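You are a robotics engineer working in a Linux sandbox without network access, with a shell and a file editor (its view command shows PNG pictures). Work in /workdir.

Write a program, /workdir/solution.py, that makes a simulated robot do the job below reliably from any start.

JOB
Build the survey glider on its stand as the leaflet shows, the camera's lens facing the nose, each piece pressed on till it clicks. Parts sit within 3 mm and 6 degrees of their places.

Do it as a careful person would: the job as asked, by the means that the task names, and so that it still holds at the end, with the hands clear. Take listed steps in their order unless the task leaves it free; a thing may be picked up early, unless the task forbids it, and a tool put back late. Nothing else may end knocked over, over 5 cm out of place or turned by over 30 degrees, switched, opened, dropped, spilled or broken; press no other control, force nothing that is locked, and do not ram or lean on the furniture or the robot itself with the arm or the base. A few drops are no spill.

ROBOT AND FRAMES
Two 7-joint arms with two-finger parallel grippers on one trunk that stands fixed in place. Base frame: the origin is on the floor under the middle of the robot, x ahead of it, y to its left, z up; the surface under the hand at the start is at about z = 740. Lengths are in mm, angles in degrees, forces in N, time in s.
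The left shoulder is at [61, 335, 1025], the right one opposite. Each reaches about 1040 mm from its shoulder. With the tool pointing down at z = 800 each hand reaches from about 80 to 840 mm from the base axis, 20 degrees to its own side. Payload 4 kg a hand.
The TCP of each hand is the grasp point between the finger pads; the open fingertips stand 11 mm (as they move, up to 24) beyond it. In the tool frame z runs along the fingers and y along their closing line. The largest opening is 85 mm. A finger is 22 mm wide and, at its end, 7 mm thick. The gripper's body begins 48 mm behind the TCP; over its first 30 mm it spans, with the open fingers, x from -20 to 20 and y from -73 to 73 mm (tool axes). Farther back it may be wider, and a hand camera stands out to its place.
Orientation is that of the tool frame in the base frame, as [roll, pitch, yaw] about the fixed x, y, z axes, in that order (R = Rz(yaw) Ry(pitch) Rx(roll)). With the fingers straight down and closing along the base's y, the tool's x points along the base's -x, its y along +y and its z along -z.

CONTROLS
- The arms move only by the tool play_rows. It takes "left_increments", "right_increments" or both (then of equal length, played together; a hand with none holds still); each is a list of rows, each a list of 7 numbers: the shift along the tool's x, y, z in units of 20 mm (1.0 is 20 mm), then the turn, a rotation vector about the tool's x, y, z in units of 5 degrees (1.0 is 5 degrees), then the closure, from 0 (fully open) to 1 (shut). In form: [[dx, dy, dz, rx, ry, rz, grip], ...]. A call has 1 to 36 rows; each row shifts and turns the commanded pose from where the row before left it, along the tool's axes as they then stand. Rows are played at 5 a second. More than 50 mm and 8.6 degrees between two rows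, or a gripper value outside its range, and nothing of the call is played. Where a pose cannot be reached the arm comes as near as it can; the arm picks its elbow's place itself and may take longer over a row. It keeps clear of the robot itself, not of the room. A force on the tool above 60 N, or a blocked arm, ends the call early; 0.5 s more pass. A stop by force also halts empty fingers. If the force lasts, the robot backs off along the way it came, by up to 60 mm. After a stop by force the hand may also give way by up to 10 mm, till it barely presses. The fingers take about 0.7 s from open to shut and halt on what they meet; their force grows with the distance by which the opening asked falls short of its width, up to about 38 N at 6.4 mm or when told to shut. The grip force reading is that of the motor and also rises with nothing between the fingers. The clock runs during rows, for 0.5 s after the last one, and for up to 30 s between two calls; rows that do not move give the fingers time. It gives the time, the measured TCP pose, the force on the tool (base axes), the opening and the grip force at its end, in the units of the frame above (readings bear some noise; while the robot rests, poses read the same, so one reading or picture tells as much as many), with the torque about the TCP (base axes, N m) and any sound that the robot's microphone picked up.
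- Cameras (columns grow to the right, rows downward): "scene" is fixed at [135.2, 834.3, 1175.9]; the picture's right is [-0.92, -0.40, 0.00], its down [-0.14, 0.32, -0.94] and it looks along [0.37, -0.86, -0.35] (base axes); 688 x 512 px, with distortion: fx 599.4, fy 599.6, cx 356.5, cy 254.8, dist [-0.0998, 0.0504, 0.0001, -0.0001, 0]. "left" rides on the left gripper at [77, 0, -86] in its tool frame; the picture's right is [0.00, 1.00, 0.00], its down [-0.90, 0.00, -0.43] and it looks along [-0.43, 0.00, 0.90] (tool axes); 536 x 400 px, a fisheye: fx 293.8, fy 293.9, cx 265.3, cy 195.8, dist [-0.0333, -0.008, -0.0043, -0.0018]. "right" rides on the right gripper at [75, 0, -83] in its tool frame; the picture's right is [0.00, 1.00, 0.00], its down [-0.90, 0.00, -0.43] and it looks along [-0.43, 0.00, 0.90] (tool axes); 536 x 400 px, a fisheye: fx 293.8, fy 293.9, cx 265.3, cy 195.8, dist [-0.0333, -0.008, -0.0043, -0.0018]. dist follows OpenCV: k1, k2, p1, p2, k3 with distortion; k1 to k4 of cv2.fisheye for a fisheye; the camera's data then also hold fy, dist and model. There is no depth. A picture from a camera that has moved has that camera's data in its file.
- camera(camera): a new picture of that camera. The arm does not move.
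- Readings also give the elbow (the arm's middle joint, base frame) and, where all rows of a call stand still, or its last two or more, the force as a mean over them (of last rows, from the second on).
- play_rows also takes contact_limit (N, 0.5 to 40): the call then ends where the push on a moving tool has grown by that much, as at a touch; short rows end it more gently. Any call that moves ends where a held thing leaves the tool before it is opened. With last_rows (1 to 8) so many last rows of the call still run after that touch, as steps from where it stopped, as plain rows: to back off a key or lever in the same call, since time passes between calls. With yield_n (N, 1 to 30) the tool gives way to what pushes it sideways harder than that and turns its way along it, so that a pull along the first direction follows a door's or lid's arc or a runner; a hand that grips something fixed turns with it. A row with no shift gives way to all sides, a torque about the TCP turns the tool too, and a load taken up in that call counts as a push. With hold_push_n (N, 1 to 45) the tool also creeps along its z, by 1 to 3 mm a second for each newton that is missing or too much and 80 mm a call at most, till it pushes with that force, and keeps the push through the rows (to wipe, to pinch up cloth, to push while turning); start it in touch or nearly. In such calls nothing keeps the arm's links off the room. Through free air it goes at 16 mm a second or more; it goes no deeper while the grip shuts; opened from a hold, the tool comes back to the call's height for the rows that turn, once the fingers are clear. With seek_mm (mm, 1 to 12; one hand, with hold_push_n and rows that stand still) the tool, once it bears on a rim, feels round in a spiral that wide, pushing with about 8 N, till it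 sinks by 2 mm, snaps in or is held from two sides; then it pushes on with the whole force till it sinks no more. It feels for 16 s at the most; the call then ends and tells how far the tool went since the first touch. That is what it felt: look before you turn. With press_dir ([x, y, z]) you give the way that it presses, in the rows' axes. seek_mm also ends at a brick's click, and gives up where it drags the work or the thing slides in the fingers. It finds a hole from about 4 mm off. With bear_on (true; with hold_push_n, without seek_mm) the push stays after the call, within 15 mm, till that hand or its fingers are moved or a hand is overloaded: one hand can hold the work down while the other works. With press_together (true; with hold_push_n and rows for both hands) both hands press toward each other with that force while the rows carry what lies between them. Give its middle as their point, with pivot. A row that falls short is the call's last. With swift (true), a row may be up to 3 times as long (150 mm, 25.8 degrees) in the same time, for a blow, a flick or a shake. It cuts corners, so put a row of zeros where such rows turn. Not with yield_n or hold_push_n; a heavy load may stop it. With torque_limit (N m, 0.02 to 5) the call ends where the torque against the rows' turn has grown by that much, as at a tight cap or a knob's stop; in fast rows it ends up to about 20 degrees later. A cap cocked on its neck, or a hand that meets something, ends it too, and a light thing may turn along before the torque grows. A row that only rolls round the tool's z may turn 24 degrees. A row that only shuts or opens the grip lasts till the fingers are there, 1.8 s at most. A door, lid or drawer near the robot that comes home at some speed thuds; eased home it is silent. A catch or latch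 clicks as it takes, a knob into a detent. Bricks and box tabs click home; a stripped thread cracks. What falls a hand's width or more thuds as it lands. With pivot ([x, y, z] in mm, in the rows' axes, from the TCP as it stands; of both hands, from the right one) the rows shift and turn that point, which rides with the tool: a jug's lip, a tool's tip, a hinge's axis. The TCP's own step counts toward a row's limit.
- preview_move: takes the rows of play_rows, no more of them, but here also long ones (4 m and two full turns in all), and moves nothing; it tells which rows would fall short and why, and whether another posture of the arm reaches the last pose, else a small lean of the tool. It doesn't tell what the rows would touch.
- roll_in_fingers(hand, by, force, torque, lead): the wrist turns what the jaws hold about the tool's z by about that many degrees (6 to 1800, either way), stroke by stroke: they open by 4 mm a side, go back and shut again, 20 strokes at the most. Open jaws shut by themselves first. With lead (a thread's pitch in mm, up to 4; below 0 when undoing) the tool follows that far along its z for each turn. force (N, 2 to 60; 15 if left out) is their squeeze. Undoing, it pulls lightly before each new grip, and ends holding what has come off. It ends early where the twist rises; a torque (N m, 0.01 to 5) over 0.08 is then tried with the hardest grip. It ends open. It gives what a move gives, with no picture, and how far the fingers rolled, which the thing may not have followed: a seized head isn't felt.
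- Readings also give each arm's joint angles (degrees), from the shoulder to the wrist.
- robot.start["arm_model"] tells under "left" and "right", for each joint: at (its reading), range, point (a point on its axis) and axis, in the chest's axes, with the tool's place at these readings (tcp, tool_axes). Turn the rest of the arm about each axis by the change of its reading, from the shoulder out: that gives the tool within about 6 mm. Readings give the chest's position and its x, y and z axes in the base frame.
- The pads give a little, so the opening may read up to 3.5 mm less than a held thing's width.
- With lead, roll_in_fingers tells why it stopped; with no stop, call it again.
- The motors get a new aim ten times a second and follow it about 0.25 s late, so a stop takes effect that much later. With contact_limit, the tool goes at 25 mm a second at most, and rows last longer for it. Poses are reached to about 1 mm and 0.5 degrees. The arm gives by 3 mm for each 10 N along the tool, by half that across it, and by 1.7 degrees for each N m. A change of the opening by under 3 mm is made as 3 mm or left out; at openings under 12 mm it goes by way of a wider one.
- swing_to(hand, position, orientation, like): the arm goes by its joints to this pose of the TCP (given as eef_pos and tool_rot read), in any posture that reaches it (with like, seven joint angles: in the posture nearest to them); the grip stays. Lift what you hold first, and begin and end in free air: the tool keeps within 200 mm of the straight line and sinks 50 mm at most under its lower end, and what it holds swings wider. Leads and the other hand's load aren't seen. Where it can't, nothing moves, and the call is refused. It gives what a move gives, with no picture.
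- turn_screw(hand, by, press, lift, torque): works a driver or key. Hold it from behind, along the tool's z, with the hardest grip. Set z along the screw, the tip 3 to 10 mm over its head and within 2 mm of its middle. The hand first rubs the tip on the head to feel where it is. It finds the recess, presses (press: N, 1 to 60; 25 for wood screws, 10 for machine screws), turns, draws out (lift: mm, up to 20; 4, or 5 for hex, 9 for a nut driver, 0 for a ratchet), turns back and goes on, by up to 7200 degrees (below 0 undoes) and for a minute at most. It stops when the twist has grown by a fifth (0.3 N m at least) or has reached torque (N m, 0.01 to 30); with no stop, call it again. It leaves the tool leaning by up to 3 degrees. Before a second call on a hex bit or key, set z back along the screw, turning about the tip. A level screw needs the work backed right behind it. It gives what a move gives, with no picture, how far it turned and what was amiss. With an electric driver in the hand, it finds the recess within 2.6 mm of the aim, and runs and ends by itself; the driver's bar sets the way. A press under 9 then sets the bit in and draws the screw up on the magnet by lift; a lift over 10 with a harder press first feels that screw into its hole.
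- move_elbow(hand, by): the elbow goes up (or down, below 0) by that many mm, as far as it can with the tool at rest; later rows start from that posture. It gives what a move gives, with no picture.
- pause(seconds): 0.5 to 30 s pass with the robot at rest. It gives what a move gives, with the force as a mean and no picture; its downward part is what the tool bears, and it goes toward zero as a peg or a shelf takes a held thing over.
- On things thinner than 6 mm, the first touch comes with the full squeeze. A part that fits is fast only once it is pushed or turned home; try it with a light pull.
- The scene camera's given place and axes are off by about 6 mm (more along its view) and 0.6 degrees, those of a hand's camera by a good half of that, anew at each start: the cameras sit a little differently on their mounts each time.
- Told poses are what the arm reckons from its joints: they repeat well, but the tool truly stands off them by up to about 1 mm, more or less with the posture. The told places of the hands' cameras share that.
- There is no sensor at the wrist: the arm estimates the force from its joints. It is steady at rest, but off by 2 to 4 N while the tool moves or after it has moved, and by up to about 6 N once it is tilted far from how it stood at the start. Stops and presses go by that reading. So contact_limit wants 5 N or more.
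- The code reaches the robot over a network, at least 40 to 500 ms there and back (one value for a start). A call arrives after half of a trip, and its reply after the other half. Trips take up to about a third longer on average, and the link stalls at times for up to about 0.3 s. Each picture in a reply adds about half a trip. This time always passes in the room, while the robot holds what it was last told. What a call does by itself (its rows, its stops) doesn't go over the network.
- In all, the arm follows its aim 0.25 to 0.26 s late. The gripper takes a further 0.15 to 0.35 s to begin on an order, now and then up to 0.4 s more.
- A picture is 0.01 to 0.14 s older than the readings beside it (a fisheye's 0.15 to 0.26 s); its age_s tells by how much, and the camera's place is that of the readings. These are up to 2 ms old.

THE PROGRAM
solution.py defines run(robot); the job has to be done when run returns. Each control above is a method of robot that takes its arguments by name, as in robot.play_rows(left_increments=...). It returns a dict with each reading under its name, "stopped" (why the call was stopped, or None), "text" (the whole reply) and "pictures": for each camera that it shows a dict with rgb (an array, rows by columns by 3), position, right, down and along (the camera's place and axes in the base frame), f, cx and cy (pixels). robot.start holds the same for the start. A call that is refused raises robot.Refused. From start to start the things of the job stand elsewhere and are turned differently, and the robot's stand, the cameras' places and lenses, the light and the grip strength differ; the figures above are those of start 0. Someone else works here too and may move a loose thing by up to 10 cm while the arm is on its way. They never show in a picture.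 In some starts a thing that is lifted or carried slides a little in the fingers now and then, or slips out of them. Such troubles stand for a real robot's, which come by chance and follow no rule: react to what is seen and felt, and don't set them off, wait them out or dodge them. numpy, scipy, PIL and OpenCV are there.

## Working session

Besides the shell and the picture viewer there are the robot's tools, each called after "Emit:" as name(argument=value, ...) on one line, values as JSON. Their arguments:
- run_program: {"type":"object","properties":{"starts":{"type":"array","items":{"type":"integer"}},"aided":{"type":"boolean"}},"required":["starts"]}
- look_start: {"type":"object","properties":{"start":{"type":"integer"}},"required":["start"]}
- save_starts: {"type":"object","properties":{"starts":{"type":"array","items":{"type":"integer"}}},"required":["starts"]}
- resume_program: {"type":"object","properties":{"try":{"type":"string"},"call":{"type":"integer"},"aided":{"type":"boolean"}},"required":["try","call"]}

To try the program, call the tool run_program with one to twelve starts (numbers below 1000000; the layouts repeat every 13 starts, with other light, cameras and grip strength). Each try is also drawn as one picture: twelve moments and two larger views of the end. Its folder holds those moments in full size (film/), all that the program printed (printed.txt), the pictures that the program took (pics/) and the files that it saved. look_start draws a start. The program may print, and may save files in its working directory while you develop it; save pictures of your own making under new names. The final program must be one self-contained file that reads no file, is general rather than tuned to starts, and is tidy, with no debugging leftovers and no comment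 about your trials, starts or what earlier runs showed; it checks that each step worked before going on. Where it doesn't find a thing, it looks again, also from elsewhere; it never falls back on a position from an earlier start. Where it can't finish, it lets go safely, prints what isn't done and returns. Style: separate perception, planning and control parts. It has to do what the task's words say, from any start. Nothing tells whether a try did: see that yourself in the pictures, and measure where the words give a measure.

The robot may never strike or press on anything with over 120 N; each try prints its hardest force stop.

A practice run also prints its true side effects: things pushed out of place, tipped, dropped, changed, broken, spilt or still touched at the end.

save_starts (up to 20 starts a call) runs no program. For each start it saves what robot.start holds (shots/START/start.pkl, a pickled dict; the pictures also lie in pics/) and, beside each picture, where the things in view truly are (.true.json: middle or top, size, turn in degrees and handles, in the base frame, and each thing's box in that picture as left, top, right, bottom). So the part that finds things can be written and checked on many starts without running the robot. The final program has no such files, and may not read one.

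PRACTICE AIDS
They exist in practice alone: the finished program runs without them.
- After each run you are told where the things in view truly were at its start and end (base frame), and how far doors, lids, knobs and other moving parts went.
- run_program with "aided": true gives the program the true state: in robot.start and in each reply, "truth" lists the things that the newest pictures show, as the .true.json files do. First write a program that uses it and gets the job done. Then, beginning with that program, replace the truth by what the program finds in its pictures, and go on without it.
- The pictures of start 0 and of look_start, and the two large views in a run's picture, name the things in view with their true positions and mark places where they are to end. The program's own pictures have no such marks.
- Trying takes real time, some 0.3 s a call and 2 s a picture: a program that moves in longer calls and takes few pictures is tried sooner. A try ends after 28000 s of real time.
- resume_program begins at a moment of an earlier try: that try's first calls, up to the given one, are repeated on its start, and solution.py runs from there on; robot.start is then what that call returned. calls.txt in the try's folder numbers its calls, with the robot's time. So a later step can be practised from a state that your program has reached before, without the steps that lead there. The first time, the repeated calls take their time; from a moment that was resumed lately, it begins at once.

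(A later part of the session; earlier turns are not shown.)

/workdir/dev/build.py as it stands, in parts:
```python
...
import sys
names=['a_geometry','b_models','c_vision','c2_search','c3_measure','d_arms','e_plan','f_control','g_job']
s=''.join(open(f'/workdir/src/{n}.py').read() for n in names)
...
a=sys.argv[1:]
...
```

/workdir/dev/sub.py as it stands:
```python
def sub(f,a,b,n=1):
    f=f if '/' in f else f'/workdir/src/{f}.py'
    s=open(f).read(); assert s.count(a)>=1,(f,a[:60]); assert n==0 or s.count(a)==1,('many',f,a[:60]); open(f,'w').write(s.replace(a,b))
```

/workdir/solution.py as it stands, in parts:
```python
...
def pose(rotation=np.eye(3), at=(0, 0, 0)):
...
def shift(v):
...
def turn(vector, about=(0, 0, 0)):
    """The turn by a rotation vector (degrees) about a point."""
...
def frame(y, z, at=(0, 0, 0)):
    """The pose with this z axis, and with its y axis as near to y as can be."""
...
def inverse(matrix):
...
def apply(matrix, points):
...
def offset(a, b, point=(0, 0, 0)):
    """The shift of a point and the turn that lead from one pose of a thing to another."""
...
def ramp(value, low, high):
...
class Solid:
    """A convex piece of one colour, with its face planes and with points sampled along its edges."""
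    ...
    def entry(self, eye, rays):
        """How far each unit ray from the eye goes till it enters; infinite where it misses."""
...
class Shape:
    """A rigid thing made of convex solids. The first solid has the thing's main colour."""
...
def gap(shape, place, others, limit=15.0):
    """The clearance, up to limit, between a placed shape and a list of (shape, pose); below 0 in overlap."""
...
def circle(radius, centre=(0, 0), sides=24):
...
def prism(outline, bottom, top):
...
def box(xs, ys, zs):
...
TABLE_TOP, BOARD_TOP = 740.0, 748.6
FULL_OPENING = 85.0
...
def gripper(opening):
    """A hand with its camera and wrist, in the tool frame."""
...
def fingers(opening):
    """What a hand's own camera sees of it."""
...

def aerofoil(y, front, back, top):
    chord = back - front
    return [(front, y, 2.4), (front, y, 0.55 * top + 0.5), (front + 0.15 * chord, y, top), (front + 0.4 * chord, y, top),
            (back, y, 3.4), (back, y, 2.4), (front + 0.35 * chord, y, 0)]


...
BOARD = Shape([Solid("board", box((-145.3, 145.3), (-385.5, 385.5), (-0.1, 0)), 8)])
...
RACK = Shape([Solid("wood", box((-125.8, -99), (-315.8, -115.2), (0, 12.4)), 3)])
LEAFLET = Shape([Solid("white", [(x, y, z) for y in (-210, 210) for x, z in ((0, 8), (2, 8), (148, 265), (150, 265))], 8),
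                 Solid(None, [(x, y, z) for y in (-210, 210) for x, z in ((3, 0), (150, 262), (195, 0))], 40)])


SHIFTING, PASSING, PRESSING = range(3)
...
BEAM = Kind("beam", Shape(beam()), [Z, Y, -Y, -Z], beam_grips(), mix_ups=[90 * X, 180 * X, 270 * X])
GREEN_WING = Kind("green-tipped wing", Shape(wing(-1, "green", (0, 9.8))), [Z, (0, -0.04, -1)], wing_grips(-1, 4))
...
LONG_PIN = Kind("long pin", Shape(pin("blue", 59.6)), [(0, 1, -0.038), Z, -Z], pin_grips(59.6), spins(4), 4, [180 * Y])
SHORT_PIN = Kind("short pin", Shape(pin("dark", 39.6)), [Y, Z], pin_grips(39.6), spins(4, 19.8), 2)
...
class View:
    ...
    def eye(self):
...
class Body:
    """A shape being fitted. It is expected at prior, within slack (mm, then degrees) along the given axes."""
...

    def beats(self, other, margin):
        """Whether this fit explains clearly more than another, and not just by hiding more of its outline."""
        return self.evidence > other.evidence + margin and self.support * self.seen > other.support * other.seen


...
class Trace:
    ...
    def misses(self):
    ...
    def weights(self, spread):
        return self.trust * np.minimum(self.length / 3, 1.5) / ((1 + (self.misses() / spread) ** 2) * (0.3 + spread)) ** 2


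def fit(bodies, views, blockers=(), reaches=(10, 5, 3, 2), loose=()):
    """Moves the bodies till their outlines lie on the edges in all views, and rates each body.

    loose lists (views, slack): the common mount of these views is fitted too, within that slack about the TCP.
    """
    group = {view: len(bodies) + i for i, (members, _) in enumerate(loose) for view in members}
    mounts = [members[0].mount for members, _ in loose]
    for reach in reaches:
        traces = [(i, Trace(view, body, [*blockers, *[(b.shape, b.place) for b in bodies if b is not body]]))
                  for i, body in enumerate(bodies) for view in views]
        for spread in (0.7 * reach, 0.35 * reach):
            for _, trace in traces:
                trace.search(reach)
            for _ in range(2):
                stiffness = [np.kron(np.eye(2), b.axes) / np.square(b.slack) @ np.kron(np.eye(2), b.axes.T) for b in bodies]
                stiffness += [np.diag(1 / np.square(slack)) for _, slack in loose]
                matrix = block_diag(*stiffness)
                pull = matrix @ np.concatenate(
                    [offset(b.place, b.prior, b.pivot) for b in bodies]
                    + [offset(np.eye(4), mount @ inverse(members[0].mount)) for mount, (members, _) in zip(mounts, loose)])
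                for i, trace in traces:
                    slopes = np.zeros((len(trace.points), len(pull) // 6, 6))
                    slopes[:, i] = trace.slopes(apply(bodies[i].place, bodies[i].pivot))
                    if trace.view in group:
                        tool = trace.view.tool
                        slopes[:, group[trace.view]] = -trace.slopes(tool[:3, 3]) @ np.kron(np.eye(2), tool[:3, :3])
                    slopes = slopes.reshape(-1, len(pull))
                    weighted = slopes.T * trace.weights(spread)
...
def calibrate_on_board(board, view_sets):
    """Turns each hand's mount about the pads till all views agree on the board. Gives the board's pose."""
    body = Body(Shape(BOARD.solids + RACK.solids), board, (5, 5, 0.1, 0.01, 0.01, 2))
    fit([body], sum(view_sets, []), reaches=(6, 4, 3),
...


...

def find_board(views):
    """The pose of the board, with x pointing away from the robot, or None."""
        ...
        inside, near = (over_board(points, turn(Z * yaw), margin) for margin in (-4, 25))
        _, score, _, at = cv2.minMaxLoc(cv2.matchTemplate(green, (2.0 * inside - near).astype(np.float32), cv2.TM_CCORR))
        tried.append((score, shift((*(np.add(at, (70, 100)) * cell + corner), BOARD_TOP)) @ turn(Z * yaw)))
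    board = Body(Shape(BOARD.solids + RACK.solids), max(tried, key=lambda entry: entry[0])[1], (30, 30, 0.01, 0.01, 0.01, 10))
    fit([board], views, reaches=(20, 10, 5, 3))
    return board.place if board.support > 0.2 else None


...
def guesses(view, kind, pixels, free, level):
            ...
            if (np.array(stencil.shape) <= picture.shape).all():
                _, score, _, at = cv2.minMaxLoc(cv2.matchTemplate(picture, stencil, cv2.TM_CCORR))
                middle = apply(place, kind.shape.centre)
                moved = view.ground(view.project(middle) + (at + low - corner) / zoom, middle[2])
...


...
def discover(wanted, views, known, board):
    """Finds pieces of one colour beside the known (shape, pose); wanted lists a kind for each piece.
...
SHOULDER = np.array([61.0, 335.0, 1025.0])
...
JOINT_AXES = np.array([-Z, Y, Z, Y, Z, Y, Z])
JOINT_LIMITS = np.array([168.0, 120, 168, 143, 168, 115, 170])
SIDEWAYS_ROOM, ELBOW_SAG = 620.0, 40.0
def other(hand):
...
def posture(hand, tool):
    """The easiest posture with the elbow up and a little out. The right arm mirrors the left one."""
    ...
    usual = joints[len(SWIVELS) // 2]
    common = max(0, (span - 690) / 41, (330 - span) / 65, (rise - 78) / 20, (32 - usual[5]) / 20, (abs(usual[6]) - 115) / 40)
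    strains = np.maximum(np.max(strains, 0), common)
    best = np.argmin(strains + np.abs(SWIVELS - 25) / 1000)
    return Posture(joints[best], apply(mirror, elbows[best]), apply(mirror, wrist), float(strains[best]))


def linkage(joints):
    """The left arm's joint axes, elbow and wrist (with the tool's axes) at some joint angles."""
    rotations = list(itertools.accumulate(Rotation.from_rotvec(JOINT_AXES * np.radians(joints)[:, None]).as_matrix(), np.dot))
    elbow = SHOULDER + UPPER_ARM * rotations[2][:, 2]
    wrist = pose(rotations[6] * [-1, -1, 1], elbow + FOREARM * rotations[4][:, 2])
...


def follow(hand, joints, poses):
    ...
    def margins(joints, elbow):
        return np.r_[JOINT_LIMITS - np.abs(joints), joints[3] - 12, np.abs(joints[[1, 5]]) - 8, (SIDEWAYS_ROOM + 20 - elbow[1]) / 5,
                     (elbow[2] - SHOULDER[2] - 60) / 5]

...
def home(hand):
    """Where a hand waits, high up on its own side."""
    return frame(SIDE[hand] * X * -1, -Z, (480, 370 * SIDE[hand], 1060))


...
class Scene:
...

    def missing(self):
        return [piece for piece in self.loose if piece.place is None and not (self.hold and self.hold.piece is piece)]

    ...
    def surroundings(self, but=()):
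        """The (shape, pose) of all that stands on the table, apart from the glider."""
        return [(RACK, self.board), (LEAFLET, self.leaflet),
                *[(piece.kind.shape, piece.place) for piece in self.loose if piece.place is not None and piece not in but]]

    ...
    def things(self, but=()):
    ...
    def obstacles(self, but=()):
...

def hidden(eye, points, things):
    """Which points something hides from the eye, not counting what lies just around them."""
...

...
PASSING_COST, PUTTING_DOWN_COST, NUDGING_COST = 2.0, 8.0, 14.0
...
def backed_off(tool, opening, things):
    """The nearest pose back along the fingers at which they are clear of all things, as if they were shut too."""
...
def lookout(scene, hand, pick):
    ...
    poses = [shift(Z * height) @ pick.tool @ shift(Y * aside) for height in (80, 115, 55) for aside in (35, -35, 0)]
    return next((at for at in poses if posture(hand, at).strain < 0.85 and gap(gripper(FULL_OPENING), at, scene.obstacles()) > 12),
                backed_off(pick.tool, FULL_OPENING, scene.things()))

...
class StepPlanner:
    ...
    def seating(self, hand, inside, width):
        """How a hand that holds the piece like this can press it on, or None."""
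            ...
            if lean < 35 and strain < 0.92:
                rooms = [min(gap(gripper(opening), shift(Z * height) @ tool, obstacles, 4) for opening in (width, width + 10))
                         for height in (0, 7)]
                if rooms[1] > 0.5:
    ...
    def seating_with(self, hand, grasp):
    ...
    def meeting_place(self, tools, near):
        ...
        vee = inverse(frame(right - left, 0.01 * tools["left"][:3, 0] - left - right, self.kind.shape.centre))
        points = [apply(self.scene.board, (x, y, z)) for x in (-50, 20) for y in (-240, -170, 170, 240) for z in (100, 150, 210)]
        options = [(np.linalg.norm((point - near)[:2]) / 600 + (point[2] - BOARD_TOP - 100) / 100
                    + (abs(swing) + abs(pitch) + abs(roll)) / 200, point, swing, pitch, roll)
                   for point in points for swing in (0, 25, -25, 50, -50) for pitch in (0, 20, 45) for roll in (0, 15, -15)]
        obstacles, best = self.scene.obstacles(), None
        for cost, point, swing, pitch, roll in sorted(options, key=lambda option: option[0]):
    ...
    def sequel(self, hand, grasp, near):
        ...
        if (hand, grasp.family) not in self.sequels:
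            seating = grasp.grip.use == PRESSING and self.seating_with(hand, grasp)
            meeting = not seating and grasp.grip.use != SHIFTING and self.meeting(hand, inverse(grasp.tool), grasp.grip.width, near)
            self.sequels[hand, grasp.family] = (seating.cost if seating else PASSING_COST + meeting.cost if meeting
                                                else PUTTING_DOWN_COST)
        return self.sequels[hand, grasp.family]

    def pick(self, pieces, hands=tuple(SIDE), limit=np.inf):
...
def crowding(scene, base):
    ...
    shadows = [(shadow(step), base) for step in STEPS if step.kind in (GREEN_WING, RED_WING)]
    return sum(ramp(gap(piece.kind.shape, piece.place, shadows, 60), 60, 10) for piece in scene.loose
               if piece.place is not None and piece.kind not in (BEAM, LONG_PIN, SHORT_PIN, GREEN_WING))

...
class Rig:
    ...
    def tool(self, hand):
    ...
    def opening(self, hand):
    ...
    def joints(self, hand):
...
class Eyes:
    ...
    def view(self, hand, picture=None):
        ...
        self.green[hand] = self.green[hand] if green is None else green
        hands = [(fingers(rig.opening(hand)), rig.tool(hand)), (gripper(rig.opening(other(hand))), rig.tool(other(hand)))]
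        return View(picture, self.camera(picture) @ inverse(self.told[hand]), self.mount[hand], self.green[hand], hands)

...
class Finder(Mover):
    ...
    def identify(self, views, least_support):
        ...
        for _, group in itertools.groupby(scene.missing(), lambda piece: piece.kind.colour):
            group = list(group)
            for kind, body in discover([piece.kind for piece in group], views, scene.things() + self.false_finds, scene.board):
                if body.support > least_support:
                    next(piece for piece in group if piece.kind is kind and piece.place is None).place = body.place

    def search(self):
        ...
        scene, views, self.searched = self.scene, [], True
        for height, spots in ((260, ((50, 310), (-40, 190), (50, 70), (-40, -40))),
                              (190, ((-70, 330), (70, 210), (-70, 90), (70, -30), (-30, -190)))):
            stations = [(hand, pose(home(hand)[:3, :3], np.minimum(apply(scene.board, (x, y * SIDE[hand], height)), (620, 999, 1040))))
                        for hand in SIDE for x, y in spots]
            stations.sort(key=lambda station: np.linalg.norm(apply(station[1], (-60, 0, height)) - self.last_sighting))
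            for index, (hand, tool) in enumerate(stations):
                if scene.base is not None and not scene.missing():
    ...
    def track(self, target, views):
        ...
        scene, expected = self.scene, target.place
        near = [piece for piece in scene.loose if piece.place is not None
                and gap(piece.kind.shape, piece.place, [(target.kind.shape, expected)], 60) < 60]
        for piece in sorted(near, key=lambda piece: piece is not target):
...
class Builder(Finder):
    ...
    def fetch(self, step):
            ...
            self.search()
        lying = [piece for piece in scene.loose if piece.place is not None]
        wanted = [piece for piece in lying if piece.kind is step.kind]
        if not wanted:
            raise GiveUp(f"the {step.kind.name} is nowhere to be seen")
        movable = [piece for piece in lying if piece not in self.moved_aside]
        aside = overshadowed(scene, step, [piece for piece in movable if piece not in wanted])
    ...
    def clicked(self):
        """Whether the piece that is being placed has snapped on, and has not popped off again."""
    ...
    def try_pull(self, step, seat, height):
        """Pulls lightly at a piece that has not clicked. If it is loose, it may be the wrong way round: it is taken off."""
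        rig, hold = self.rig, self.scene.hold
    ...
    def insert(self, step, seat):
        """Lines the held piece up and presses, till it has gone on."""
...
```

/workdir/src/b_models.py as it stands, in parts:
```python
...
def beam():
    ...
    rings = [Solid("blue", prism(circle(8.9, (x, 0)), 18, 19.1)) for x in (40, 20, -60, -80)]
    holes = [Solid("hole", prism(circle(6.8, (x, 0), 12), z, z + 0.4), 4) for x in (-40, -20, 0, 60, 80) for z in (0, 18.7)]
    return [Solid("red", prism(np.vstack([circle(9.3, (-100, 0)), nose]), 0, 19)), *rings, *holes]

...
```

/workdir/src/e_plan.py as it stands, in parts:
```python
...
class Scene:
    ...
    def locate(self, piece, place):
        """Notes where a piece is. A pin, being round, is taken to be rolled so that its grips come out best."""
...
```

```bash
cd /workdir && cat > /tmp/t.py <<'EOF'
import sys; sys.path.insert(0,'dev')
from sub import sub
sub('b_models','''    return [(front, y, 2.4), (front, y, 0.55 * top + 0.5), (front + 0.15 * chord, y, top), (front + 0.4 * chord, y, top),
            (back, y, 3.4), (back, y, 2.4), (front + 0.35 * chord, y, 0)]''',
'''    section = [(0, 2.4), (0, 0.55 * top + 0.5), (0.15, top), (0.4, top), (1, 3.4), (1, 2.4), (0.35, 0)]
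    return [(front + share * (back - front), y, z) for share, z in section]''')
sub('b_models','''def aerofoil(y, front, back, top):
    chord = back - front
''','''def aerofoil(y, front, back, top):
''')
sub('b_models','''    holes = [Solid("hole", prism(circle(6.8, (x, 0), 12), z, z + 0.4), 4) for x in (-40, -20, 0, 60, 80) for z in (0, 18.7)]''',
'''    holes = [Solid("hole", prism(circle(6.8, (x, 0), 12), z, z + 0.4), 4)
             for x in (-40, -20, 0, 60, 80) for z in (0, 18.7)]''')
sub('b_models','''LEAFLET = Shape([Solid("white", [(x, y, z) for y in (-210, 210) for x, z in ((0, 8), (2, 8), (148, 265), (150, 265))], 8),
                 Solid(None, [(x, y, z) for y in (-210, 210) for x, z in ((3, 0), (150, 262), (195, 0))], 40)])
''','''LEAFLET = Shape([Solid(colour, [(x, y, z) for y in (-210, 210) for x, z in section], spacing)
                 for colour, section, spacing in (("white", [(0, 8), (2, 8), (148, 265), (150, 265)], 8),
                                                  (None, [(3, 0), (150, 262), (195, 0)], 40))])
''')
sub('c2_search','''        _, score, _, at = cv2.minMaxLoc(cv2.matchTemplate(green, (2.0 * inside - near).astype(np.float32), cv2.TM_CCORR))
        tried.append((score, shift((*(np.add(at, (70, 100)) * cell + corner), BOARD_TOP)) @ turn(Z * yaw)))
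    board = Body(Shape(BOARD.solids + RACK.solids), max(tried, key=lambda entry: entry[0])[1], (30, 30, 0.01, 0.01, 0.01, 10))
''','''        score, at = best_match(green, (2.0 * inside - near).astype(np.float32))
        tried.append((score, shift((*((at + (70, 100)) * cell + corner), BOARD_TOP)) @ turn(Z * yaw)))
    board = Body(BOARD_WITH_RACK, max(tried, key=lambda entry: entry[0])[1], (30, 30, 0.01, 0.01, 0.01, 10))
''')
sub('c2_search','''    body = Body(Shape(BOARD.solids + RACK.solids), board, (5''','''    body = Body(BOARD_WITH_RACK, board, (5''')
sub('c2_search','''                _, score, _, at = cv2.minMaxLoc(cv2.matchTemplate(picture, stencil, cv2.TM_CCORR))
''','''                score, at = best_match(picture, stencil)
''')
sub('c2_search','''def find_board(views):''','''def best_match(picture, stencil):
    """The highest correlation of a stencil with a picture, and the pixel of the stencil's corner there."""
    _, score, _, at = cv2.minMaxLoc(cv2.matchTemplate(picture, stencil, cv2.TM_CCORR))
    return score, np.array(at)


def find_board(views):''')
sub('b_models','''LEAFLET = Shape([Solid(colour''','''BOARD_WITH_RACK = Shape(BOARD.solids + RACK.solids)
LEAFLET = Shape([Solid(colour''')
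sub('c_vision','''        return self.trust * np.minimum(self.length / 3, 1.5) / ((1 + (self.misses() / spread) ** 2) * (0.3 + spread)) ** 2
''','''        doubt = (1 + (self.misses() / spread) ** 2) * (0.3 + spread)
        return self.trust * np.minimum(self.length / 3, 1.5) / doubt ** 2
''')
sub('c_vision','''    group = {view: len(bodies) + i for i, (members, _) in enumerate(loose) for view in members}
    mounts = [members[0].mount for members, _ in loose]
''','''    group = {view: len(bodies) + i for i, (members, _) in enumerate(loose) for view in members}
    mounts = [(members[0], members[0].mount) for members, _ in loose]
    stiffness = block_diag(*[body.stiffness() for body in bodies], *[np.diag(1 / np.square(s)) for _, s in loose])
''')
sub('c_vision','''                stiffness = [np.kron(np.eye(2), b.axes) / np.square(b.slack) @ np.kron(np.eye(2), b.axes.T) for b in bodies]
                stiffness += [np.diag(1 / np.square(slack)) for _, slack in loose]
                matrix = block_diag(*stiffness)
                pull = matrix @ np.concatenate(
                    [offset(b.place, b.prior, b.pivot) for b in bodies]
                    + [offset(np.eye(4), mount @ inverse(members[0].mount)) for mount, (members, _) in zip(mounts, loose)])
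''','''                strays = [offset(body.place, body.prior, body.pivot) for body in bodies]
                strays += [offset(np.eye(4), mount @ inverse(view.mount)) for view, mount in mounts]
                matrix, pull = stiffness, stiffness @ np.concatenate(strays)
''')
sub('c_vision','''    def beats(self, other, margin):''','''    def stiffness(self):
        """How firmly the body is drawn back to its prior, for a shift and a turn in base axes."""
        axes = np.kron(np.eye(2), self.axes)
        return axes / np.square(self.slack) @ axes.T

    def beats(self, other, margin):''')
sub('d_arms','''    common = max(0, (span - 690) / 41, (330 - span) / 65, (rise - 78) / 20, (32 - usual[5]) / 20, (abs(usual[6]) - 115) / 40)
''','''    common = max(0, (span - 690) / 41, (330 - span) / 65, (rise - 78) / 20,
                 (32 - usual[5]) / 20, (abs(usual[6]) - 115) / 40)
''')
sub('d_arms','''    rotations = list(itertools.accumulate(Rotation.from_rotvec(JOINT_AXES * np.radians(joints)[:, None]).as_matrix(), np.dot))
''','''    turns = Rotation.from_rotvec(JOINT_AXES * np.radians(joints)[:, None]).as_matrix()
    rotations = list(itertools.accumulate(turns, np.dot))
''')
sub('d_arms','''        return np.r_[JOINT_LIMITS - np.abs(joints), joints[3] - 12, np.abs(joints[[1, 5]]) - 8, (SIDEWAYS_ROOM + 20 - elbow[1]) / 5,
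                     (elbow[2] - SHOULDER[2] - 60) / 5]''','''        return np.r_[JOINT_LIMITS - np.abs(joints), joints[3] - 12, np.abs(joints[[1, 5]]) - 8,
                     (SIDEWAYS_ROOM + 20 - elbow[1]) / 5, (elbow[2] - SHOULDER[2] - 60) / 5]''')
sub('d_arms','frame(SIDE[hand] * X * -1, -Z','frame(-SIDE[hand] * X, -Z')
sub('e_plan','''        return [(RACK, self.board), (LEAFLET, self.leaflet),
                *[(piece.kind.shape, piece.place) for piece in self.loose if piece.place is not None and piece not in but]]''',
'''        return [(RACK, self.board), (LEAFLET, self.leaflet),
                *[(piece.kind.shape, piece.place) for piece in self.lying() if piece not in but]]''')
sub('e_plan','''    def missing(self):''','''    def lying(self):
        return [piece for piece in self.loose if piece.place is not None]

    def missing(self):''')
sub('e_plan','''    return next((at for at in poses if posture(hand, at).strain < 0.85 and gap(gripper(FULL_OPENING), at, scene.obstacles()) > 12),
                backed_off(pick.tool, FULL_OPENING, scene.things()))''','''    for at in poses:
        if posture(hand, at).strain < 0.85 and gap(gripper(FULL_OPENING), at, scene.obstacles()) > 12:
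            return at
    return backed_off(pick.tool, FULL_OPENING, scene.things())''')
sub('e_plan','''                rooms = [min(gap(gripper(opening), shift(Z * height) @ tool, obstacles, 4) for opening in (width, width + 10))
                         for height in (0, 7)]''','''                rooms = [min(gap(gripper(o), shift(Z * height) @ tool, obstacles, 4) for o in (width, width + 10))
                         for height in (0, 7)]''')
sub('e_plan','''        points = [apply(self.scene.board, (x, y, z)) for x in (-50, 20) for y in (-240, -170, 170, 240) for z in (100, 150, 210)]
        options = [(np.linalg.norm((point - near)[:2]) / 600 + (point[2] - BOARD_TOP - 100) / 100
                    + (abs(swing) + abs(pitch) + abs(roll)) / 200, point, swing, pitch, roll)
                   for point in points for swing in (0, 25, -25, 50, -50) for pitch in (0, 20, 45) for roll in (0, 15, -15)]
''','''        points = apply(self.scene.board, box((-50, 20), (-240, -170, 170, 240), (100, 150, 210)))
        tilts = box((0, 25, -25, 50, -50), (0, 20, 45), (0, 15, -15))
        options = [(np.linalg.norm((point - near)[:2]) / 600 + (point[2] - BOARD_TOP - 100) / 100
                    + np.abs(tilt).sum() / 200, point, *tilt) for point in points for tilt in tilts]
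''')
sub('e_plan','''            seating = grasp.grip.use == PRESSING and self.seating_with(hand, grasp)
            meeting = not seating and grasp.grip.use != SHIFTING and self.meeting(hand, inverse(grasp.tool), grasp.grip.width, near)
            self.sequels[hand, grasp.family] = (seating.cost if seating else PASSING_COST + meeting.cost if meeting
                                                else PUTTING_DOWN_COST)
''','''            grip, cost = grasp.grip, PUTTING_DOWN_COST
            if grip.use == PRESSING and (seating := self.seating_with(hand, grasp)):
                cost = seating.cost
            elif grip.use != SHIFTING and (meeting := self.meeting(hand, inverse(grasp.tool), grip.width, near)):
                cost = PASSING_COST + meeting.cost
            self.sequels[hand, grasp.family] = cost
''')
sub('e_plan','''    return sum(ramp(gap(piece.kind.shape, piece.place, shadows, 60), 60, 10) for piece in scene.loose
               if piece.place is not None and piece.kind not in (BEAM, LONG_PIN, SHORT_PIN, GREEN_WING))''',
'''    return sum(ramp(gap(piece.kind.shape, piece.place, shadows, 60), 60, 10) for piece in scene.lying()
               if piece.kind not in (BEAM, LONG_PIN, SHORT_PIN, GREEN_WING))''')
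sub('f_control','''        hands = [(fingers(rig.opening(hand)), rig.tool(hand)), (gripper(rig.opening(other(hand))), rig.tool(other(hand)))]
''','''        hands = [((fingers if which == hand else gripper)(rig.opening(which)), rig.tool(which)) for which in SIDE]
''')
sub('g_job','''            group = list(group)
            for kind, body in discover([piece.kind for piece in group], views, scene.things() + self.false_finds, scene.board):
                if body.support > least_support:
                    scene.locate(next(piece for piece in group if piece.kind is kind and piece.place is None), body.place)
''','''            wanted = [piece.kind for piece in group]
            for kind, body in discover(wanted, views, scene.things() + self.false_finds, scene.board):
                if body.support > least_support:
                    scene.locate(next(piece for piece in scene.missing() if piece.kind is kind), body.place)
''')
sub('g_job','''        for height, spots in ((260, ((50, 310), (-40, 190), (50, 70), (-40, -40))),
                              (190, ((-70, 330), (70, 210), (-70, 90), (70, -30), (-30, -190)))):
            stations = [(hand, pose(home(hand)[:3, :3], np.minimum(apply(scene.board, (x, y * SIDE[hand], height)), (620, 999, 1040))))
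                        for hand in SIDE for x, y in spots]
            stations.sort(key=lambda station: np.linalg.norm(apply(station[1], (-60, 0, height)) - self.last_sighting))
''','''        for stations in search_rounds(scene.board, self.last_sighting):
''')
sub('e_plan','''def hidden(eye, points, things):''','''def search_rounds(board, first):
    """Two lists of (hand, pose) from which to look over the board, the second lower; those near a point come first."""
    for height, spots in ((260, ((50, 310), (-40, 190), (50, 70), (-40, -40))),
                          (190, ((-70, 330), (70, 210), (-70, 90), (70, -30), (-30, -190)))):
        points = [(hand, apply(board, (x, y * SIDE[hand], height))) for hand in SIDE for x, y in spots]
        stations = [(hand, pose(home(hand)[:3, :3], (min(x, 620), y, z))) for hand, (x, y, z) in points]
        yield sorted(stations, key=lambda station: np.linalg.norm(apply(station[1], (-60, 0, height)) - first))


def hidden(eye, points, things):''')
sub('g_job','''        """Pulls lightly at a piece that has not clicked. If it is loose, it may be the wrong way round: it is taken off."""''',
'''        """Pulls lightly at a piece that has not clicked. A loose one may be the wrong way round, and is taken off."""''')
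sub('g_job','''        near = [piece for piece in scene.loose if piece.place is not None
                and gap(piece.kind.shape, piece.place, [(target.kind.shape, expected)], 60) < 60]''',
'''        near = [piece for piece in scene.lying()
                if gap(piece.kind.shape, piece.place, [(target.kind.shape, expected)], 60) < 60]''')
sub('g_job','''        lying = [piece for piece in scene.loose if piece.place is not None]
        wanted = [piece for piece in lying if piece.kind is step.kind]''','''        wanted = [piece for piece in scene.lying() if piece.kind is step.kind]''')
sub('g_job','''        movable = [piece for piece in lying if''','''        movable = [piece for piece in scene.lying() if''')
EOF
python3 /tmp/t.py; awk 'length>120{print FILENAME":"FNR": "$0}' src/*.py; python3 dev/build.py final; cat > dev/lint.py <<'EOF'
import ast,re,sys,collections
s=open('/workdir/solution.py').read(); t=ast.parse(s)
names=collections.Counter(re.findall(r'[A-Za-z_]\w*',s))
for n in ast.walk(t):
    if isinstance(n,(ast.FunctionDef,ast.ClassDef)) and names[n.name]<2: print('unused def',n.name)
    if isinstance(n,ast.alias) and names[(n.asname or n.name).split('.')[0]]<2: print('unused import',n.name)
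for n in t.body:
    if isinstance(n,ast.Assign):
        for x in ast.walk(n.targets[0]):
            if isinstance(x,ast.Name) and names[x.id]<2: print('unused const',x.id)
for f in ast.walk(t):
    if isinstance(f,ast.FunctionDef):
        st={x.id for x in ast.walk(f) if isinstance(x,ast.Name) and isinstance(x.ctx,ast.Store)}|{a.arg for a in f.args.args}
        ld={x.id for x in ast.walk(f) if isinstance(x,ast.Name) and isinstance(x.ctx,ast.Load)}
        u=st-ld-{'_','self'}
        if u: print('unused local',f.name,u)
for i,l in enumerate(s.split('\n')):
    if len(l)>120: print('long',i+1)
import builtins
defined=set(dir(builtins))|{x.id for x in ast.walk(t) if isinstance(x,ast.Name) and isinstance(x.ctx,ast.Store)}|{n.name for n in ast.walk(t) if isinstance(n,(ast.FunctionDef,ast.ClassDef,ast.ExceptHandler))}|{a.arg for a in ast.walk(t) if isinstance(a,ast.arg)}|{(n.asname or n.name).split('.')[0] for n in ast.walk(t) if isinstance(n,ast.alias)}
print('undefined',{x.id for x in ast.walk(t) if isinstance(x,ast.Name)}-defined)
EOF
python3 dev/lint.py; cat dev/surv3.py | head -40; ls runs | tail -12
```

```text
2464 lines
unused def run
unused def __post_init__
undefined set()
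from views import *
import sol
_e=sol.explain; OUT=[]
def ex(pixels,source,maps,known,board):
    r=_e(pixels,source,maps,known,board)
    if r and r[1].support>.42:
        k,b=r; c=apply(b.place,k.shape.centre); e=min([np.linalg.norm(c-t['centre']) for t in T if t['name']==k.name],default=999)
        f=carve(apply(b.place,k.core)[None],maps,known).mean(); V=best_views([m.view for m in maps],k.shape,b.place); g=carve(apply(b.place,k.core)[None],[m for m in maps if m.view in V],known).mean()
        OUT.append(f"{k.name[:3]}{'' if e<15 else '!'} {b.support:.2f}/{f:.1f}/{g:.1f}")
    return r
sol.explain=ex
for run in sys.argv[1:]:
    R=RunData(run); st=int(R.d.split('start')[-1]); T=truth(st); t0=time.time(); OUT.clear()
    R.st={**R.st,'mount':dict(R.st['told']),'hold':None}; vs=[R.view(n) for n in sorted(R.pics)[:8]]
    P={h:json.load(open(f'{R.d}/pics/000_{h}.json')) for h in SIDE}; tools={h:Eyes.camera(P[h])@inverse(R.st['told'][h]) for h in SIDE}
    for h in SIDE:
        p=P[h]; p['rgb']=np.array(Image.open(f'{R.d}/pics/000_{h}.png').convert('RGB')); tool=tools[h]; g=board_colour(p['rgb'])
        v=View(p,tool,R.st['told'][h],BOARD_GREEN if g is None else g,[(fingers(85),tool),(gripper(85),tools[other(h)])]); v.hand=h; vs.insert(0,v)
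    b=builder(R.st); sc=b.scene=Scene(b.rig); V={h:[v for v in vs if v.hand==h] for h in SIDE}
    sc.board=b.eyes.calibrate(V); sc.leaflet=find_leaflet(vs,sc.board); b.identify(V['left']+V['right'],.42); print(run,f'{time.time()-t0:.0f}s',[p.kind.name for p in sc.missing()],' '.join(dict.fromkeys(OUT)),flush=True)
020_start37
021_start19
021_start23
021_start27
021_start38
021_start39
021_start41
022_start0
022_start3
022_start4
022_start7
022_start9
```

```bash
cd /workdir && (echo "_DROPS={0,2,5,7,8,9,10,11,12,13}"; cat dev/exp_drop.py) > /tmp/e.py; python3 dev/build.py exp /tmp/e.py
```

```text
2647 lines
```

Emit:
run_program(starts=[0,3,4,7])

```text
start 0: the program ran to its end; ended at 1617 s after 686 calls; force stops 0; side effects: none; picture: runs/023_start0/film.png
truly, at the start (base frame, mm): glider stand middle [508.0, 40.0, 783.0], turned -90.0 degrees; fuselage beam middle [490.0, 132.0, 759.0], turned -90.0 degrees; long jumbo pin middle [388.0, -65.0, 756.0], turned 111.0 degrees; long jumbo pin middle [404.0, -333.0, 756.0], turned 160.0 degrees; long jumbo pin middle [451.0, -174.0, 756.0], turned -54.0 degrees; long jumbo pin middle [354.0, -324.0, 755.0], turned 128.0 degrees; short jumbo pin middle [514.0, -150.0, 756.0], turned 44.0 degrees; short jumbo pin middle [422.0, -133.0, 756.0], turned -54.0 degrees; green-tipped wing middle [641.0, 349.0, 762.0], turned -167.0 degrees; red-tipped wing middle [598.0, -160.0, 762.0], turned -92.0 degrees; wing clamp middle [427.0, 317.0, 759.0], turned -159.0 degrees; tailplane middle [488.0, -276.0, 759.0], turned 54.0 degrees; tail fin middle [487.0, 317.0, 756.0], turned 61.0 degrees; canopy middle [549.0, 250.0, 760.0], turned -163.0 degrees; camera pod middle [468.0, 214.0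, 764.0], turned 140.0 degrees; glider board middle [500.0, 40.0, 750.0], turned -90.0 degrees
truly, at the end (base frame, mm): glider stand middle [508.0, 40.0, 783.0], turned -90.0 degrees; fuselage beam middle [498.0, 40.0, 809.0], turned -90.0 degrees; long jumbo pin middle [588.0, 40.0, 828.0], turned -78.0 degrees; long jumbo pin middle [488.0, 40.0, 828.0], turned -147.0 degrees; long jumbo pin middle [468.0, 40.0, 828.0], turned 168.0 degrees; long jumbo pin middle [568.0, 40.0, 828.0], turned 164.0 degrees; short jumbo pin middle [419.0, 0.0, 765.0], turned 72.0 degrees; short jumbo pin middle [428.0, 40.0, 818.0], turned 169.0 degrees; green-tipped wing middle [641.0, 349.0, 762.0], turned -167.0 degrees; red-tipped wing middle [598.0, -160.0, 762.0], turned -92.0 degrees; wing clamp middle [427.0, 317.0, 759.0], turned -159.0 degrees; tailplane middle [488.0, -276.0, 759.0], turned 54.0 degrees; tail fin middle [487.0, 317.0, 756.0], turned 61.0 degrees; canopy middle [549.0, 250.0, 760.0], turned -163.0 degrees; camera pod middle [468.0, 214.0, 764.0], turned 140.0 degrees; teal t-shirt middle [696.0, -459.0, 768.0], its own corners (two of the hem, then the upper outer ends) [[614.0, -465.0, 741.0], [687.0, -457.0, 741.0], [743.0, -559.0, 741.0], [638.0, -384.0, 741.0]], the middle of its top edge [778.0, -484.0, 745.0], 21% lying open
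beam on the stand: dropped on purpose
beam on the stand: done
long pin in hole 3: done
long pin in hole 4: dropped on purpose
long pin in hole 4: done
long pin in hole 8: done
long pin in hole 9: done
short pin in hole 1: dropped on purpose
short pin in hole 1: the short pin is no longer where it was seen
short pin in hole 1: the short pin is no longer where it was seen
short pin in hole 1: the short pin is no longer where it was seen
short pin in hole 1: done
short pin in hole 6: the short pin is no longer where it was seen
short pin in hole 6: the short pin is no longer where it was seen
short pin in hole 6: the short pin is no longer where it was seen
short pin in hole 6: the short pin is no longer where it was seen
short pin in hole 6: the short pin is no longer where it was seen
short pin in hole 6: the short pin is no longer where it was seen
Stopping: dev: too many mishaps.
Not done: short pin in hole 6, green-tipped wing, red-tipped wing, wing clamp, tailplane, fin, canopy, camera pod.

start 3: the program ran to its end; ended at 2809 s after 1299 calls; force stops 0; side effects: gl canopy on the floor; picture: runs/023_start3/film.png
truly, at the start (base frame, mm): glider stand middle [458.0, -10.0, 783.0], turned -90.0 degrees; fuselage beam middle [440.0, 82.0, 759.0], turned -90.0 degrees; long jumbo pin middle [316.0, -91.0, 756.0], turned 24.0 degrees; long jumbo pin middle [393.0, -379.0, 756.0], turned 62.0 degrees; long jumbo pin middle [445.0, -184.0, 756.0], turned 75.0 degrees; long jumbo pin middle [378.0, -316.0, 756.0], turned -68.0 degrees; short jumbo pin middle [369.0, -169.0, 756.0], turned -37.0 degrees; short jumbo pin middle [490.0, -200.0, 756.0], turned -29.0 degrees; green-tipped wing middle [543.0, 246.0, 762.0], turned -88.0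 degrees; red-tipped wing middle [548.0, -210.0, 762.0], turned -92.0 degrees; wing clamp middle [372.0, 347.0, 759.0], turned -160.0 degrees; tailplane middle [453.0, -299.0, 759.0], turned 105.0 degrees; tail fin middle [446.0, 315.0, 756.0], turned -113.0 degrees; canopy middle [370.0, 226.0, 760.0], turned 16.0 degrees; camera pod middle [476.0, 181.0, 764.0], turned 137.0 degrees; glider board middle [450.0, -10.0, 750.0], turned -90.0 degrees
truly, at the end (base frame, mm): glider stand middle [458.0, -10.0, 783.0], turned -90.0 degrees; fuselage beam middle [447.0, -10.0, 809.0], turned -90.0 degrees; short jumbo pin middle [378.0, -10.0, 818.0], turned -101.0 degrees; short jumbo pin middle [478.0, -10.0, 818.0], turned 103.0 degrees; green-tipped wing middle [430.0, 81.0, 832.0], turned -91.0 degrees; red-tipped wing middle [428.0, -101.0, 832.0], turned -91.0 degrees; wing clamp middle [428.0, -10.0, 848.0], turned 90.0 degrees; tailplane middle [530.0, -10.0, 828.0], turned -89.0 degrees; tail fin middle [533.0, -10.0, 873.0], turned -91.0 degrees; camera pod middle [480.0, 216.0, 764.0], turned 120.0 degrees; teal t-shirt middle [643.0, -510.0, 772.0], its own corners (two of the hem, then the upper outer ends) [[564.0, -515.0, 741.0], [636.0, -506.0, 741.0], [693.0, -609.0, 741.0], [588.0, -434.0, 741.0]], the middle of its top edge [727.0, -533.0, 745.0], 21% lying open; duster middle [631.0, 514.0, 758.0], its own corners [[725.0, 566.0, 745.0], [722.0, 479.0, 750.0], [539.0, 508.0, 741.0], [592.0, 600.0, 741.0]], 25% lying open
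beam on the stand: the piece has slipped out of the fingers
beam on the stand: dropped on purpose
beam on the stand: done
long pin in hole 3: done
long pin in hole 4: dropped on purpose
long pin in hole 4: done
long pin in hole 8: done
long pin in hole 9: done
short pin in hole 1: dropped on purpose
short pin in hole 1: the short pin is no longer where it was seen
short pin in hole 1: the short pin is no longer where it was seen
short pin in hole 1: done
short pin in hole 6: the short pin is no longer where it was seen
short pin in hole 6: the short pin is no longer where it was seen
short pin in hole 6: the short pin is no longer where it was seen
short pin in hole 6: done
green-tipped wing: dropped on purpose
green-tipped wing: done
red-tipped wing: dropped on purpose
red-tipped wing: done
wing clamp: dropped on purpose
wing clamp: done
tailplane: dropped on purpose
tailplane: done
fin: dropped on purpose
fin: the fin is no longer where it was seen
fin: the left hand can't get home
fin: the fingers are empty
fin: done
canopy: the piece has slipped out of the fingers
canopy: dropped on purpose
Stopping: the canopy is nowhere to be seen.
Not done: canopy, camera pod.

start 4: the program ran to its end; ended at 974 s after 465 calls; force stops 0; side effects: none; picture: runs/023_start4/film.png
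truly, at the start (base frame, mm): glider stand middle [508.0, 40.0, 783.0], turned -90.0 degrees; fuselage beam middle [490.0, 132.0, 759.0], turned -90.0 degrees; long jumbo pin middle [342.0, -170.0, 753.0], turned -144.0 degrees; long jumbo pin middle [451.0, -210.0, 756.0], turned -42.0 degrees; long jumbo pin middle [428.0, -299.0, 756.0], turned -28.0 degrees; long jumbo pin middle [415.0, -208.0, 756.0], turned -8.0 degrees; short jumbo pin middle [358.0, -240.0, 756.0], turned -16.0 degrees; short jumbo pin middle [447.0, -135.0, 756.0], turned 2.0 degrees; green-tipped wing middle [593.0, 296.0, 762.0], turned -88.0 degrees; red-tipped wing middle [598.0, -160.0, 762.0], turned -92.0 degrees; wing clamp middle [424.0, 311.0, 759.0], turned -89.0 degrees; tailplane middle [507.0, -295.0, 759.0], turned 86.0 degrees; tail fin middle [467.0, 273.0, 756.0], turned 174.0 degrees; canopy middle [494.0, 393.0, 760.0], turned 113.0 degrees; camera pod middle [416.0, 367.0, 764.0], turned 51.0 degrees; glider board middle [500.0, 40.0, 750.0], turned -90.0 degrees
truly, at the end (base frame, mm): glider stand middle [498.0, 45.0, 783.0], turned -92.0 degrees; fuselage beam middle [488.0, 48.0, 818.0], turned -90.0 degrees; long jumbo pin middle [344.0, -169.0, 753.0], turned -141.0 degrees; long jumbo pin middle [452.0, -208.0, 756.0], turned -42.0 degrees; long jumbo pin middle [430.0, -297.0, 756.0], turned -28.0 degrees; long jumbo pin middle [416.0, -206.0, 756.0], turned -8.0 degrees; short jumbo pin middle [360.0, -238.0, 756.0], turned -17.0 degrees; short jumbo pin middle [448.0, -133.0, 756.0], turned 2.0 degrees; green-tipped wing middle [595.0, 298.0, 762.0], turned -88.0 degrees; red-tipped wing middle [599.0, -158.0, 762.0], turned -92.0 degrees; wing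 clamp middle [426.0, 313.0, 759.0], turned -89.0 degrees; tailplane middle [508.0, -293.0, 759.0], turned 86.0 degrees; tail fin middle [469.0, 275.0, 756.0], turned 174.0 degrees; canopy middle [496.0, 395.0, 760.0], turned 113.0 degrees; camera pod middle [418.0, 369.0, 764.0], turned 50.0 degrees; teal t-shirt middle [693.0, -460.0, 772.0], its own corners (two of the hem, then the upper outer ends) [[614.0, -465.0, 741.0], [686.0, -456.0, 741.0], [743.0, -559.0, 741.0], [638.0, -384.0, 741.0]], the middle of its top edge [777.0, -483.0, 745.0], 21% lying open
beam on the stand: dropped on purpose
beam on the stand: there is no clear way for the right hand
beam on the stand: the beam does not go home
beam on the stand: the beam does not go home
beam on the stand: the beam does not go home
beam on the stand: the beam does not go home
beam on the stand: the beam does not go home
beam on the stand: the beam does not go home
beam on the stand: the beam does not go home
beam on the stand: the beam does not go home
Stopping: dev: too many mishaps.
Not done: beam on the stand, long pin in hole 3, long pin in hole 4, long pin in hole 8, long pin in hole 9, short pin in hole 1, short pin in hole 6, green-tipped wing, red-tipped wing, wing clamp, tailplane, fin, canopy, camera pod.

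start 7: the program ran to its end; ended at 266 s after 146 calls; force stops 0; side effects: none; picture: runs/023_start7/film.png
truly, at the start (base frame, mm): glider stand middle [374.0, -30.0, 783.0], turned 89.0 degrees; fuselage beam middle [429.0, 55.0, 759.0], turned 83.0 degrees; long jumbo pin middle [279.0, -119.0, 756.0], turned 91.0 degrees; long jumbo pin middle [364.0, -266.0, 756.0], turned 169.0 degrees; long jumbo pin middle [360.0, -378.0, 756.0], turned -131.0 degrees; long jumbo pin middle [260.0, -257.0, 756.0], turned -177.0 degrees; short jumbo pin middle [328.0, -332.0, 756.0], turned 84.0 degrees; short jumbo pin middle [451.0, -384.0, 756.0], turned 172.0 degrees; green-tipped wing middle [493.0, 196.0, 762.0], turned -88.0 degrees; red-tipped wing middle [456.0, -226.0, 762.0], turned -115.0 degrees; wing clamp middle [289.0, 280.0, 759.0], turned -92.0 degrees; tailplane middle [294.0, -432.0, 759.0], turned -6.0 degrees; tail fin middle [404.0, 218.0, 756.0], turned -69.0 degrees; canopy middle [310.0, 120.0, 764.0], turned -78.0 degrees; camera pod middle [373.0, 167.0, 764.0], turned 30.0 degrees; teal t-shirt middle [593.0, -560.0, 772.0], its own corners (two of the hem, then the upper outer ends) [[514.0, -565.0, 741.0], [586.0, -556.0, 741.0], [643.0, -659.0, 741.0], [538.0, -484.0, 741.0]], the middle of its top edge [677.0, -583.0, 745.0], 21% lying open
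truly, at the end (base frame, mm): glider stand middle [374.0, -30.0, 783.0], turned 89.0 degrees; fuselage beam middle [365.0, -83.0, 758.0], turned 121.0 degrees; long jumbo pin middle [279.0, -119.0, 756.0], turned 91.0 degrees; long jumbo pin middle [364.0, -266.0, 756.0], turned 169.0 degrees; long jumbo pin middle [360.0, -378.0, 756.0], turned -131.0 degrees; long jumbo pin middle [260.0, -257.0, 756.0], turned -177.0 degrees; short jumbo pin middle [328.0, -332.0, 756.0], turned 84.0 degrees; short jumbo pin middle [451.0, -384.0, 756.0], turned 172.0 degrees; green-tipped wing middle [493.0, 196.0, 762.0], turned -88.0 degrees; red-tipped wing middle [456.0, -226.0, 762.0], turned -115.0 degrees; wing clamp middle [289.0, 280.0, 759.0], turned -92.0 degrees; tailplane middle [294.0, -432.0, 759.0], turned -6.0 degrees; tail fin middle [404.0, 218.0, 756.0], turned -69.0 degrees; canopy middle [310.0, 120.0, 764.0], turned -78.0 degrees; camera pod middle [373.0, 167.0, 764.0], turned 30.0 degrees; duster middle [581.0, 464.0, 758.0], its own corners [[675.0, 516.0, 745.0], [672.0, 429.0, 750.0], [489.0, 458.0, 741.0], [542.0, 550.0, 741.0]], 25% lying open
beam on the stand: dropped on purpose
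beam on the stand: the fingers can't get at the beam
beam on the stand: the fingers can't get at the beam
beam on the stand: the fingers can't get at the beam
beam on the stand: the fingers can't get at the beam
beam on the stand: the fingers can't get at the beam
beam on the stand: the fingers can't get at the beam
beam on the stand: the fingers can't get at the beam
beam on the stand: the fingers can't get at the beam
beam on the stand: the fingers can't get at the beam
Stopping: dev: too many mishaps.
Not done: beam on the stand, long pin in hole 3, long pin in hole 4, long pin in hole 8, long pin in hole 9, short pin in hole 1, short pin in hole 6, green-tipped wing, red-tipped wing, wing clamp, tailplane, fin, canopy, camera pod.
```

```bash
cd /workdir; cat dev/lg.py; python3 dev/lg.py 023_start7 0 300 200; python3 dev/lg.py 023_start4 0 330 200
```

```text
"""lg.py RUN t0 t1 [width]: log lines between sim times"""
import sys,glob,re
d=sorted(glob.glob(f'/workdir/runs/{sys.argv[1]}*'))[-1]; t0,t1=float(sys.argv[2]),float(sys.argv[3]); w=int(sys.argv[4]) if len(sys.argv)>4 else 200
for l in open(d+'/log.txt'):
    try: t=float(l.split()[0])
    except: t=t0
    if t0<=t<=t1 and '   state ' not in l:
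        l=re.sub(r'(\d)\.0\b',r'\1',l.rstrip()).replace(', ',',').replace('the force on the tool changed by as much as was asked','LIMIT').replace('it sank and bears again,or is held from two sides','SANK').replace('tool went since the first touch','went'); l=re.sub(' +',' ',l).replace(' []','')
        print(l[:w])
 1.4 move right [516.9,-413.5,1070] off [0.4 0. ] dj 319 [26,29,62,77,-25,88,-147]
 13.3 swing right True
 17.4 swing left True
 39.6 found green-tipped wing [494.2,104.7,747.8] [-0. -0. 1.]
 39.6 found red-tipped wing [493,-144.8,746.9] [-0.01 -0. 1. ]
 39.6 found tailplane [293.7,-434.4,748.7] [-0.03 -0. 1. ]
 39.6 found beam [418.6,56,747.1] [-0. -0.02 1. ]
 39.6 found fin [395.5,251.7,758.5] [ 0.09 0.99 -0.07]
 39.6 not found wing clamp
 39.6 found camera pod [370.1,169.7,749.1] [-0.03 -0. 1. ]
 39.6 found canopy [308.5,121.1,745.2] [0.02 0.13 0.99]
 39.6 found long pin [374.7,-239.8,754.3] [ 0. 1. -0.05]
 39.6 found long pin [248.8,-126.9,754.2] [ 0. 1. -0.06]
 39.6 found long pin [263.1,-228.7,754.7] [ 0. 1. -0.06]
 39.6 found long pin [334.3,-364.2,753.7] [-0. 1. 0.07]
 39.6 found short pin [448.5,-404.6,755.2] [ 0. 1. -0.]
 39.6 found short pin [308,-331.4,754.5] [-0. 1. 0.01]
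 39.6 == beam on the stand cpu 66 mem 506
 39.6 search ['wing clamp']
 80.2 not found wing clamp
 86 not found wing clamp
 88.2 found wing clamp [306.9,275.5,761.1] [-0.8 -0.6 0.11]
 88.2 take left beam [418.6,56,747.1] (5,0,4)Y lean0 c2.1 open35
 93.7 track#1 beam 0.82/0.82 d[-0.9,-1.2,0.6] a0 | green-tipped wing 0.92/0.92 d[-0.3,-0.9,0.2] a0 | canopy 0.90/0.90 d[-4.6,0.8,-1.4] a2
 95.6 track#3 beam 0.82/0.83 d[0.4,-0.1,0.6] a1 | green-tipped wing 0.92/0.92 d[0,0.5,-1] a0 | canopy 0.86/1.00 d[-2.4,0.6,-2.4] a3
 99.9 closed left 18.3 for 18.6
 101.3 held#4 l [0.75] n1 [-0.3,-0,0.3] [0.5,-0,-0.1]
 101.3 seat left [374.3,-30.1,798.3]
 109.8 elbow {'hand': 'left','by': 68.69197917228598} [23.5,41.7,-42.7,95,33.1,57,102.3]
 112.6 DROP beam on the stand [-1.3,10.8,37.7]
 116.4 EXC seat Slip('dropped on purpose')
 119.9 search ['beam']
 130.5 found beam [375.8,-91.7,755.5] [ 0.02 1. -0.07]
 136.2 search ['beam']
 146.3 found beam [375.3,-73.9,756.3] [-0. -1. 0.1]
 152.4 search ['beam']
 162.5 found beam [375.2,-74,755.7] [-0. -0.99 0.1 ]
 168.7 search ['beam']
 178.7 found beam [375.2,-74,756.1] [-0. -0.99 0.11]
 184.6 search ['beam']
 194.7 found beam [375.2,-73.8,755.7] [-0. -0.99 0.1 ]
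 200.5 search ['beam']
 210.5 found beam [375.4,-92.5,756.9] [ 0.01 1. -0.05]
 216.8 search ['beam']
 226.9 found beam [355.3,-73.6,756] [0.01 0.99 0.1 ]
 233.1 search ['beam']
 243.1 found beam [375,-74.1,755.9] [-0. -1. 0.1]
 249.4 search ['beam']
 259.4 found beam [375.8,-91.5,754] [ 0.01 0.99 -0.11]
 259.4 EXC carry_out GiveUp('dev: too many mishaps')
 265.9 end cpu 93
 7.1 swing right True
 11.7 swing left True
 38.8 found green-tipped wing [595.1,206,746.8] [-0.04 -0.01 1. ]
 38.8 found red-tipped wing [600,-71.8,747.3] [-0.02 0. 1. ]
 38.8 found tailplane [507.9,-296.8,748] [-0.05 -0. 1. ]
 38.8 found beam [500,131.9,749.9] [-0. 0.08 1. ]
 38.8 found fin [500.6,265.2,759.5] [-0.03 0.99 -0.16]
 38.8 found wing clamp [423.4,312.2,747.4] [0.02 0.05 1. ]
 38.8 found camera pod [412.9,370.3,747.8] [ 0.01 -0. 1. ]
 38.8 found canopy [499.8,381.9,757.3] [ 0.05 1. -0.06]
 38.8 found long pin [411.8,-180.5,757] [-0. 1. -0.05]
 38.8 found long pin [466.2,-186.2,756.3] [ 0. 1. -0.06]
 38.8 found long pin [436.6,-272,757.7] [ 0. 1. -0.07]
 38.8 found long pin [370.7,-171.7,755.1] [ 0. 0.98 -0.19]
 38.8 found short pin [445.4,-116.3,753.7] [-0. 1. 0.02]
 38.8 found short pin [352.4,-260.7,754.8] [ 0. 1. -0.03]
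 38.8 == beam on the stand cpu 44 mem 430
 38.8 take left beam [500,131.9,749.9] (5,0,4)Y lean0 c0.9 open35
 72.7 track#1 beam 0.88/0.88 d[-1,1.1,-2.4] a4 | green-tipped wing 0.00/1.00 d[0,0,0] a0
 75.3 track#3 beam 0.82/0.80 d[-0.1,0.3,-0.7] a2 | green-tipped wing 0.00/1.00 d[0,0,0] a0
 80.6 closed left 18.4 for 18.6
 82.4 held#4 l [0.74] n1 [-0.2,0.4,1] [-0.2,-0.5,-0.2]
 82.4 seat left [508,39.6,798.3]
 88.7 DROP beam on the stand [-3,-0.6,38.4]
 92.9 EXC seat Slip('dropped on purpose')
 96.9 search ['beam']
 108.4 not found beam
 118.4 not found beam
 129.8 not found beam
 161.8 not found beam
 195.1 not found beam
 216.8 not found beam
 235 found beam [488.3,33.4,831.3] [ 0. -0.49 -0.87]
 235 take left beam [488.3,33.4,831.3] (-45,0,15)Y lean0 c9 open35
 271.2 track#5 beam 0.80/0.80 d[0.7,1.3,-2.2] a11
 273.9 track#7 beam 0.79/0.80 d[-0.3,0.8,-0.8] a3
 279 closed left 18.4 for 18.6
 280.8 held#8 l [0.74] n1 [-0.3,0.2,0.1] [0.3,-1,0]
 280.8 hand_over [526.2,-121.5,906.1] (5,0,4)Y lean0 c1.4
 291.1 EXC hand_over Mishap('there is no clear way for the right hand')
 291.1 hand_over [526.2,-121.5,906.1] (5,0,4)Y lean0 c1.2
 301.6 held#10 rl [0.67,0.63] n11 [-0.7,0.3,1.5] [-2,1.3,-0.2]
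 307.9 closed right 18.4 for 18.6
 311.3 held#12 rl [0.63,0.74] n11 [0.3,-0.1,0] [2,-0.7,0.2]
 311.3 seat right [508,39.6,798.3]
```

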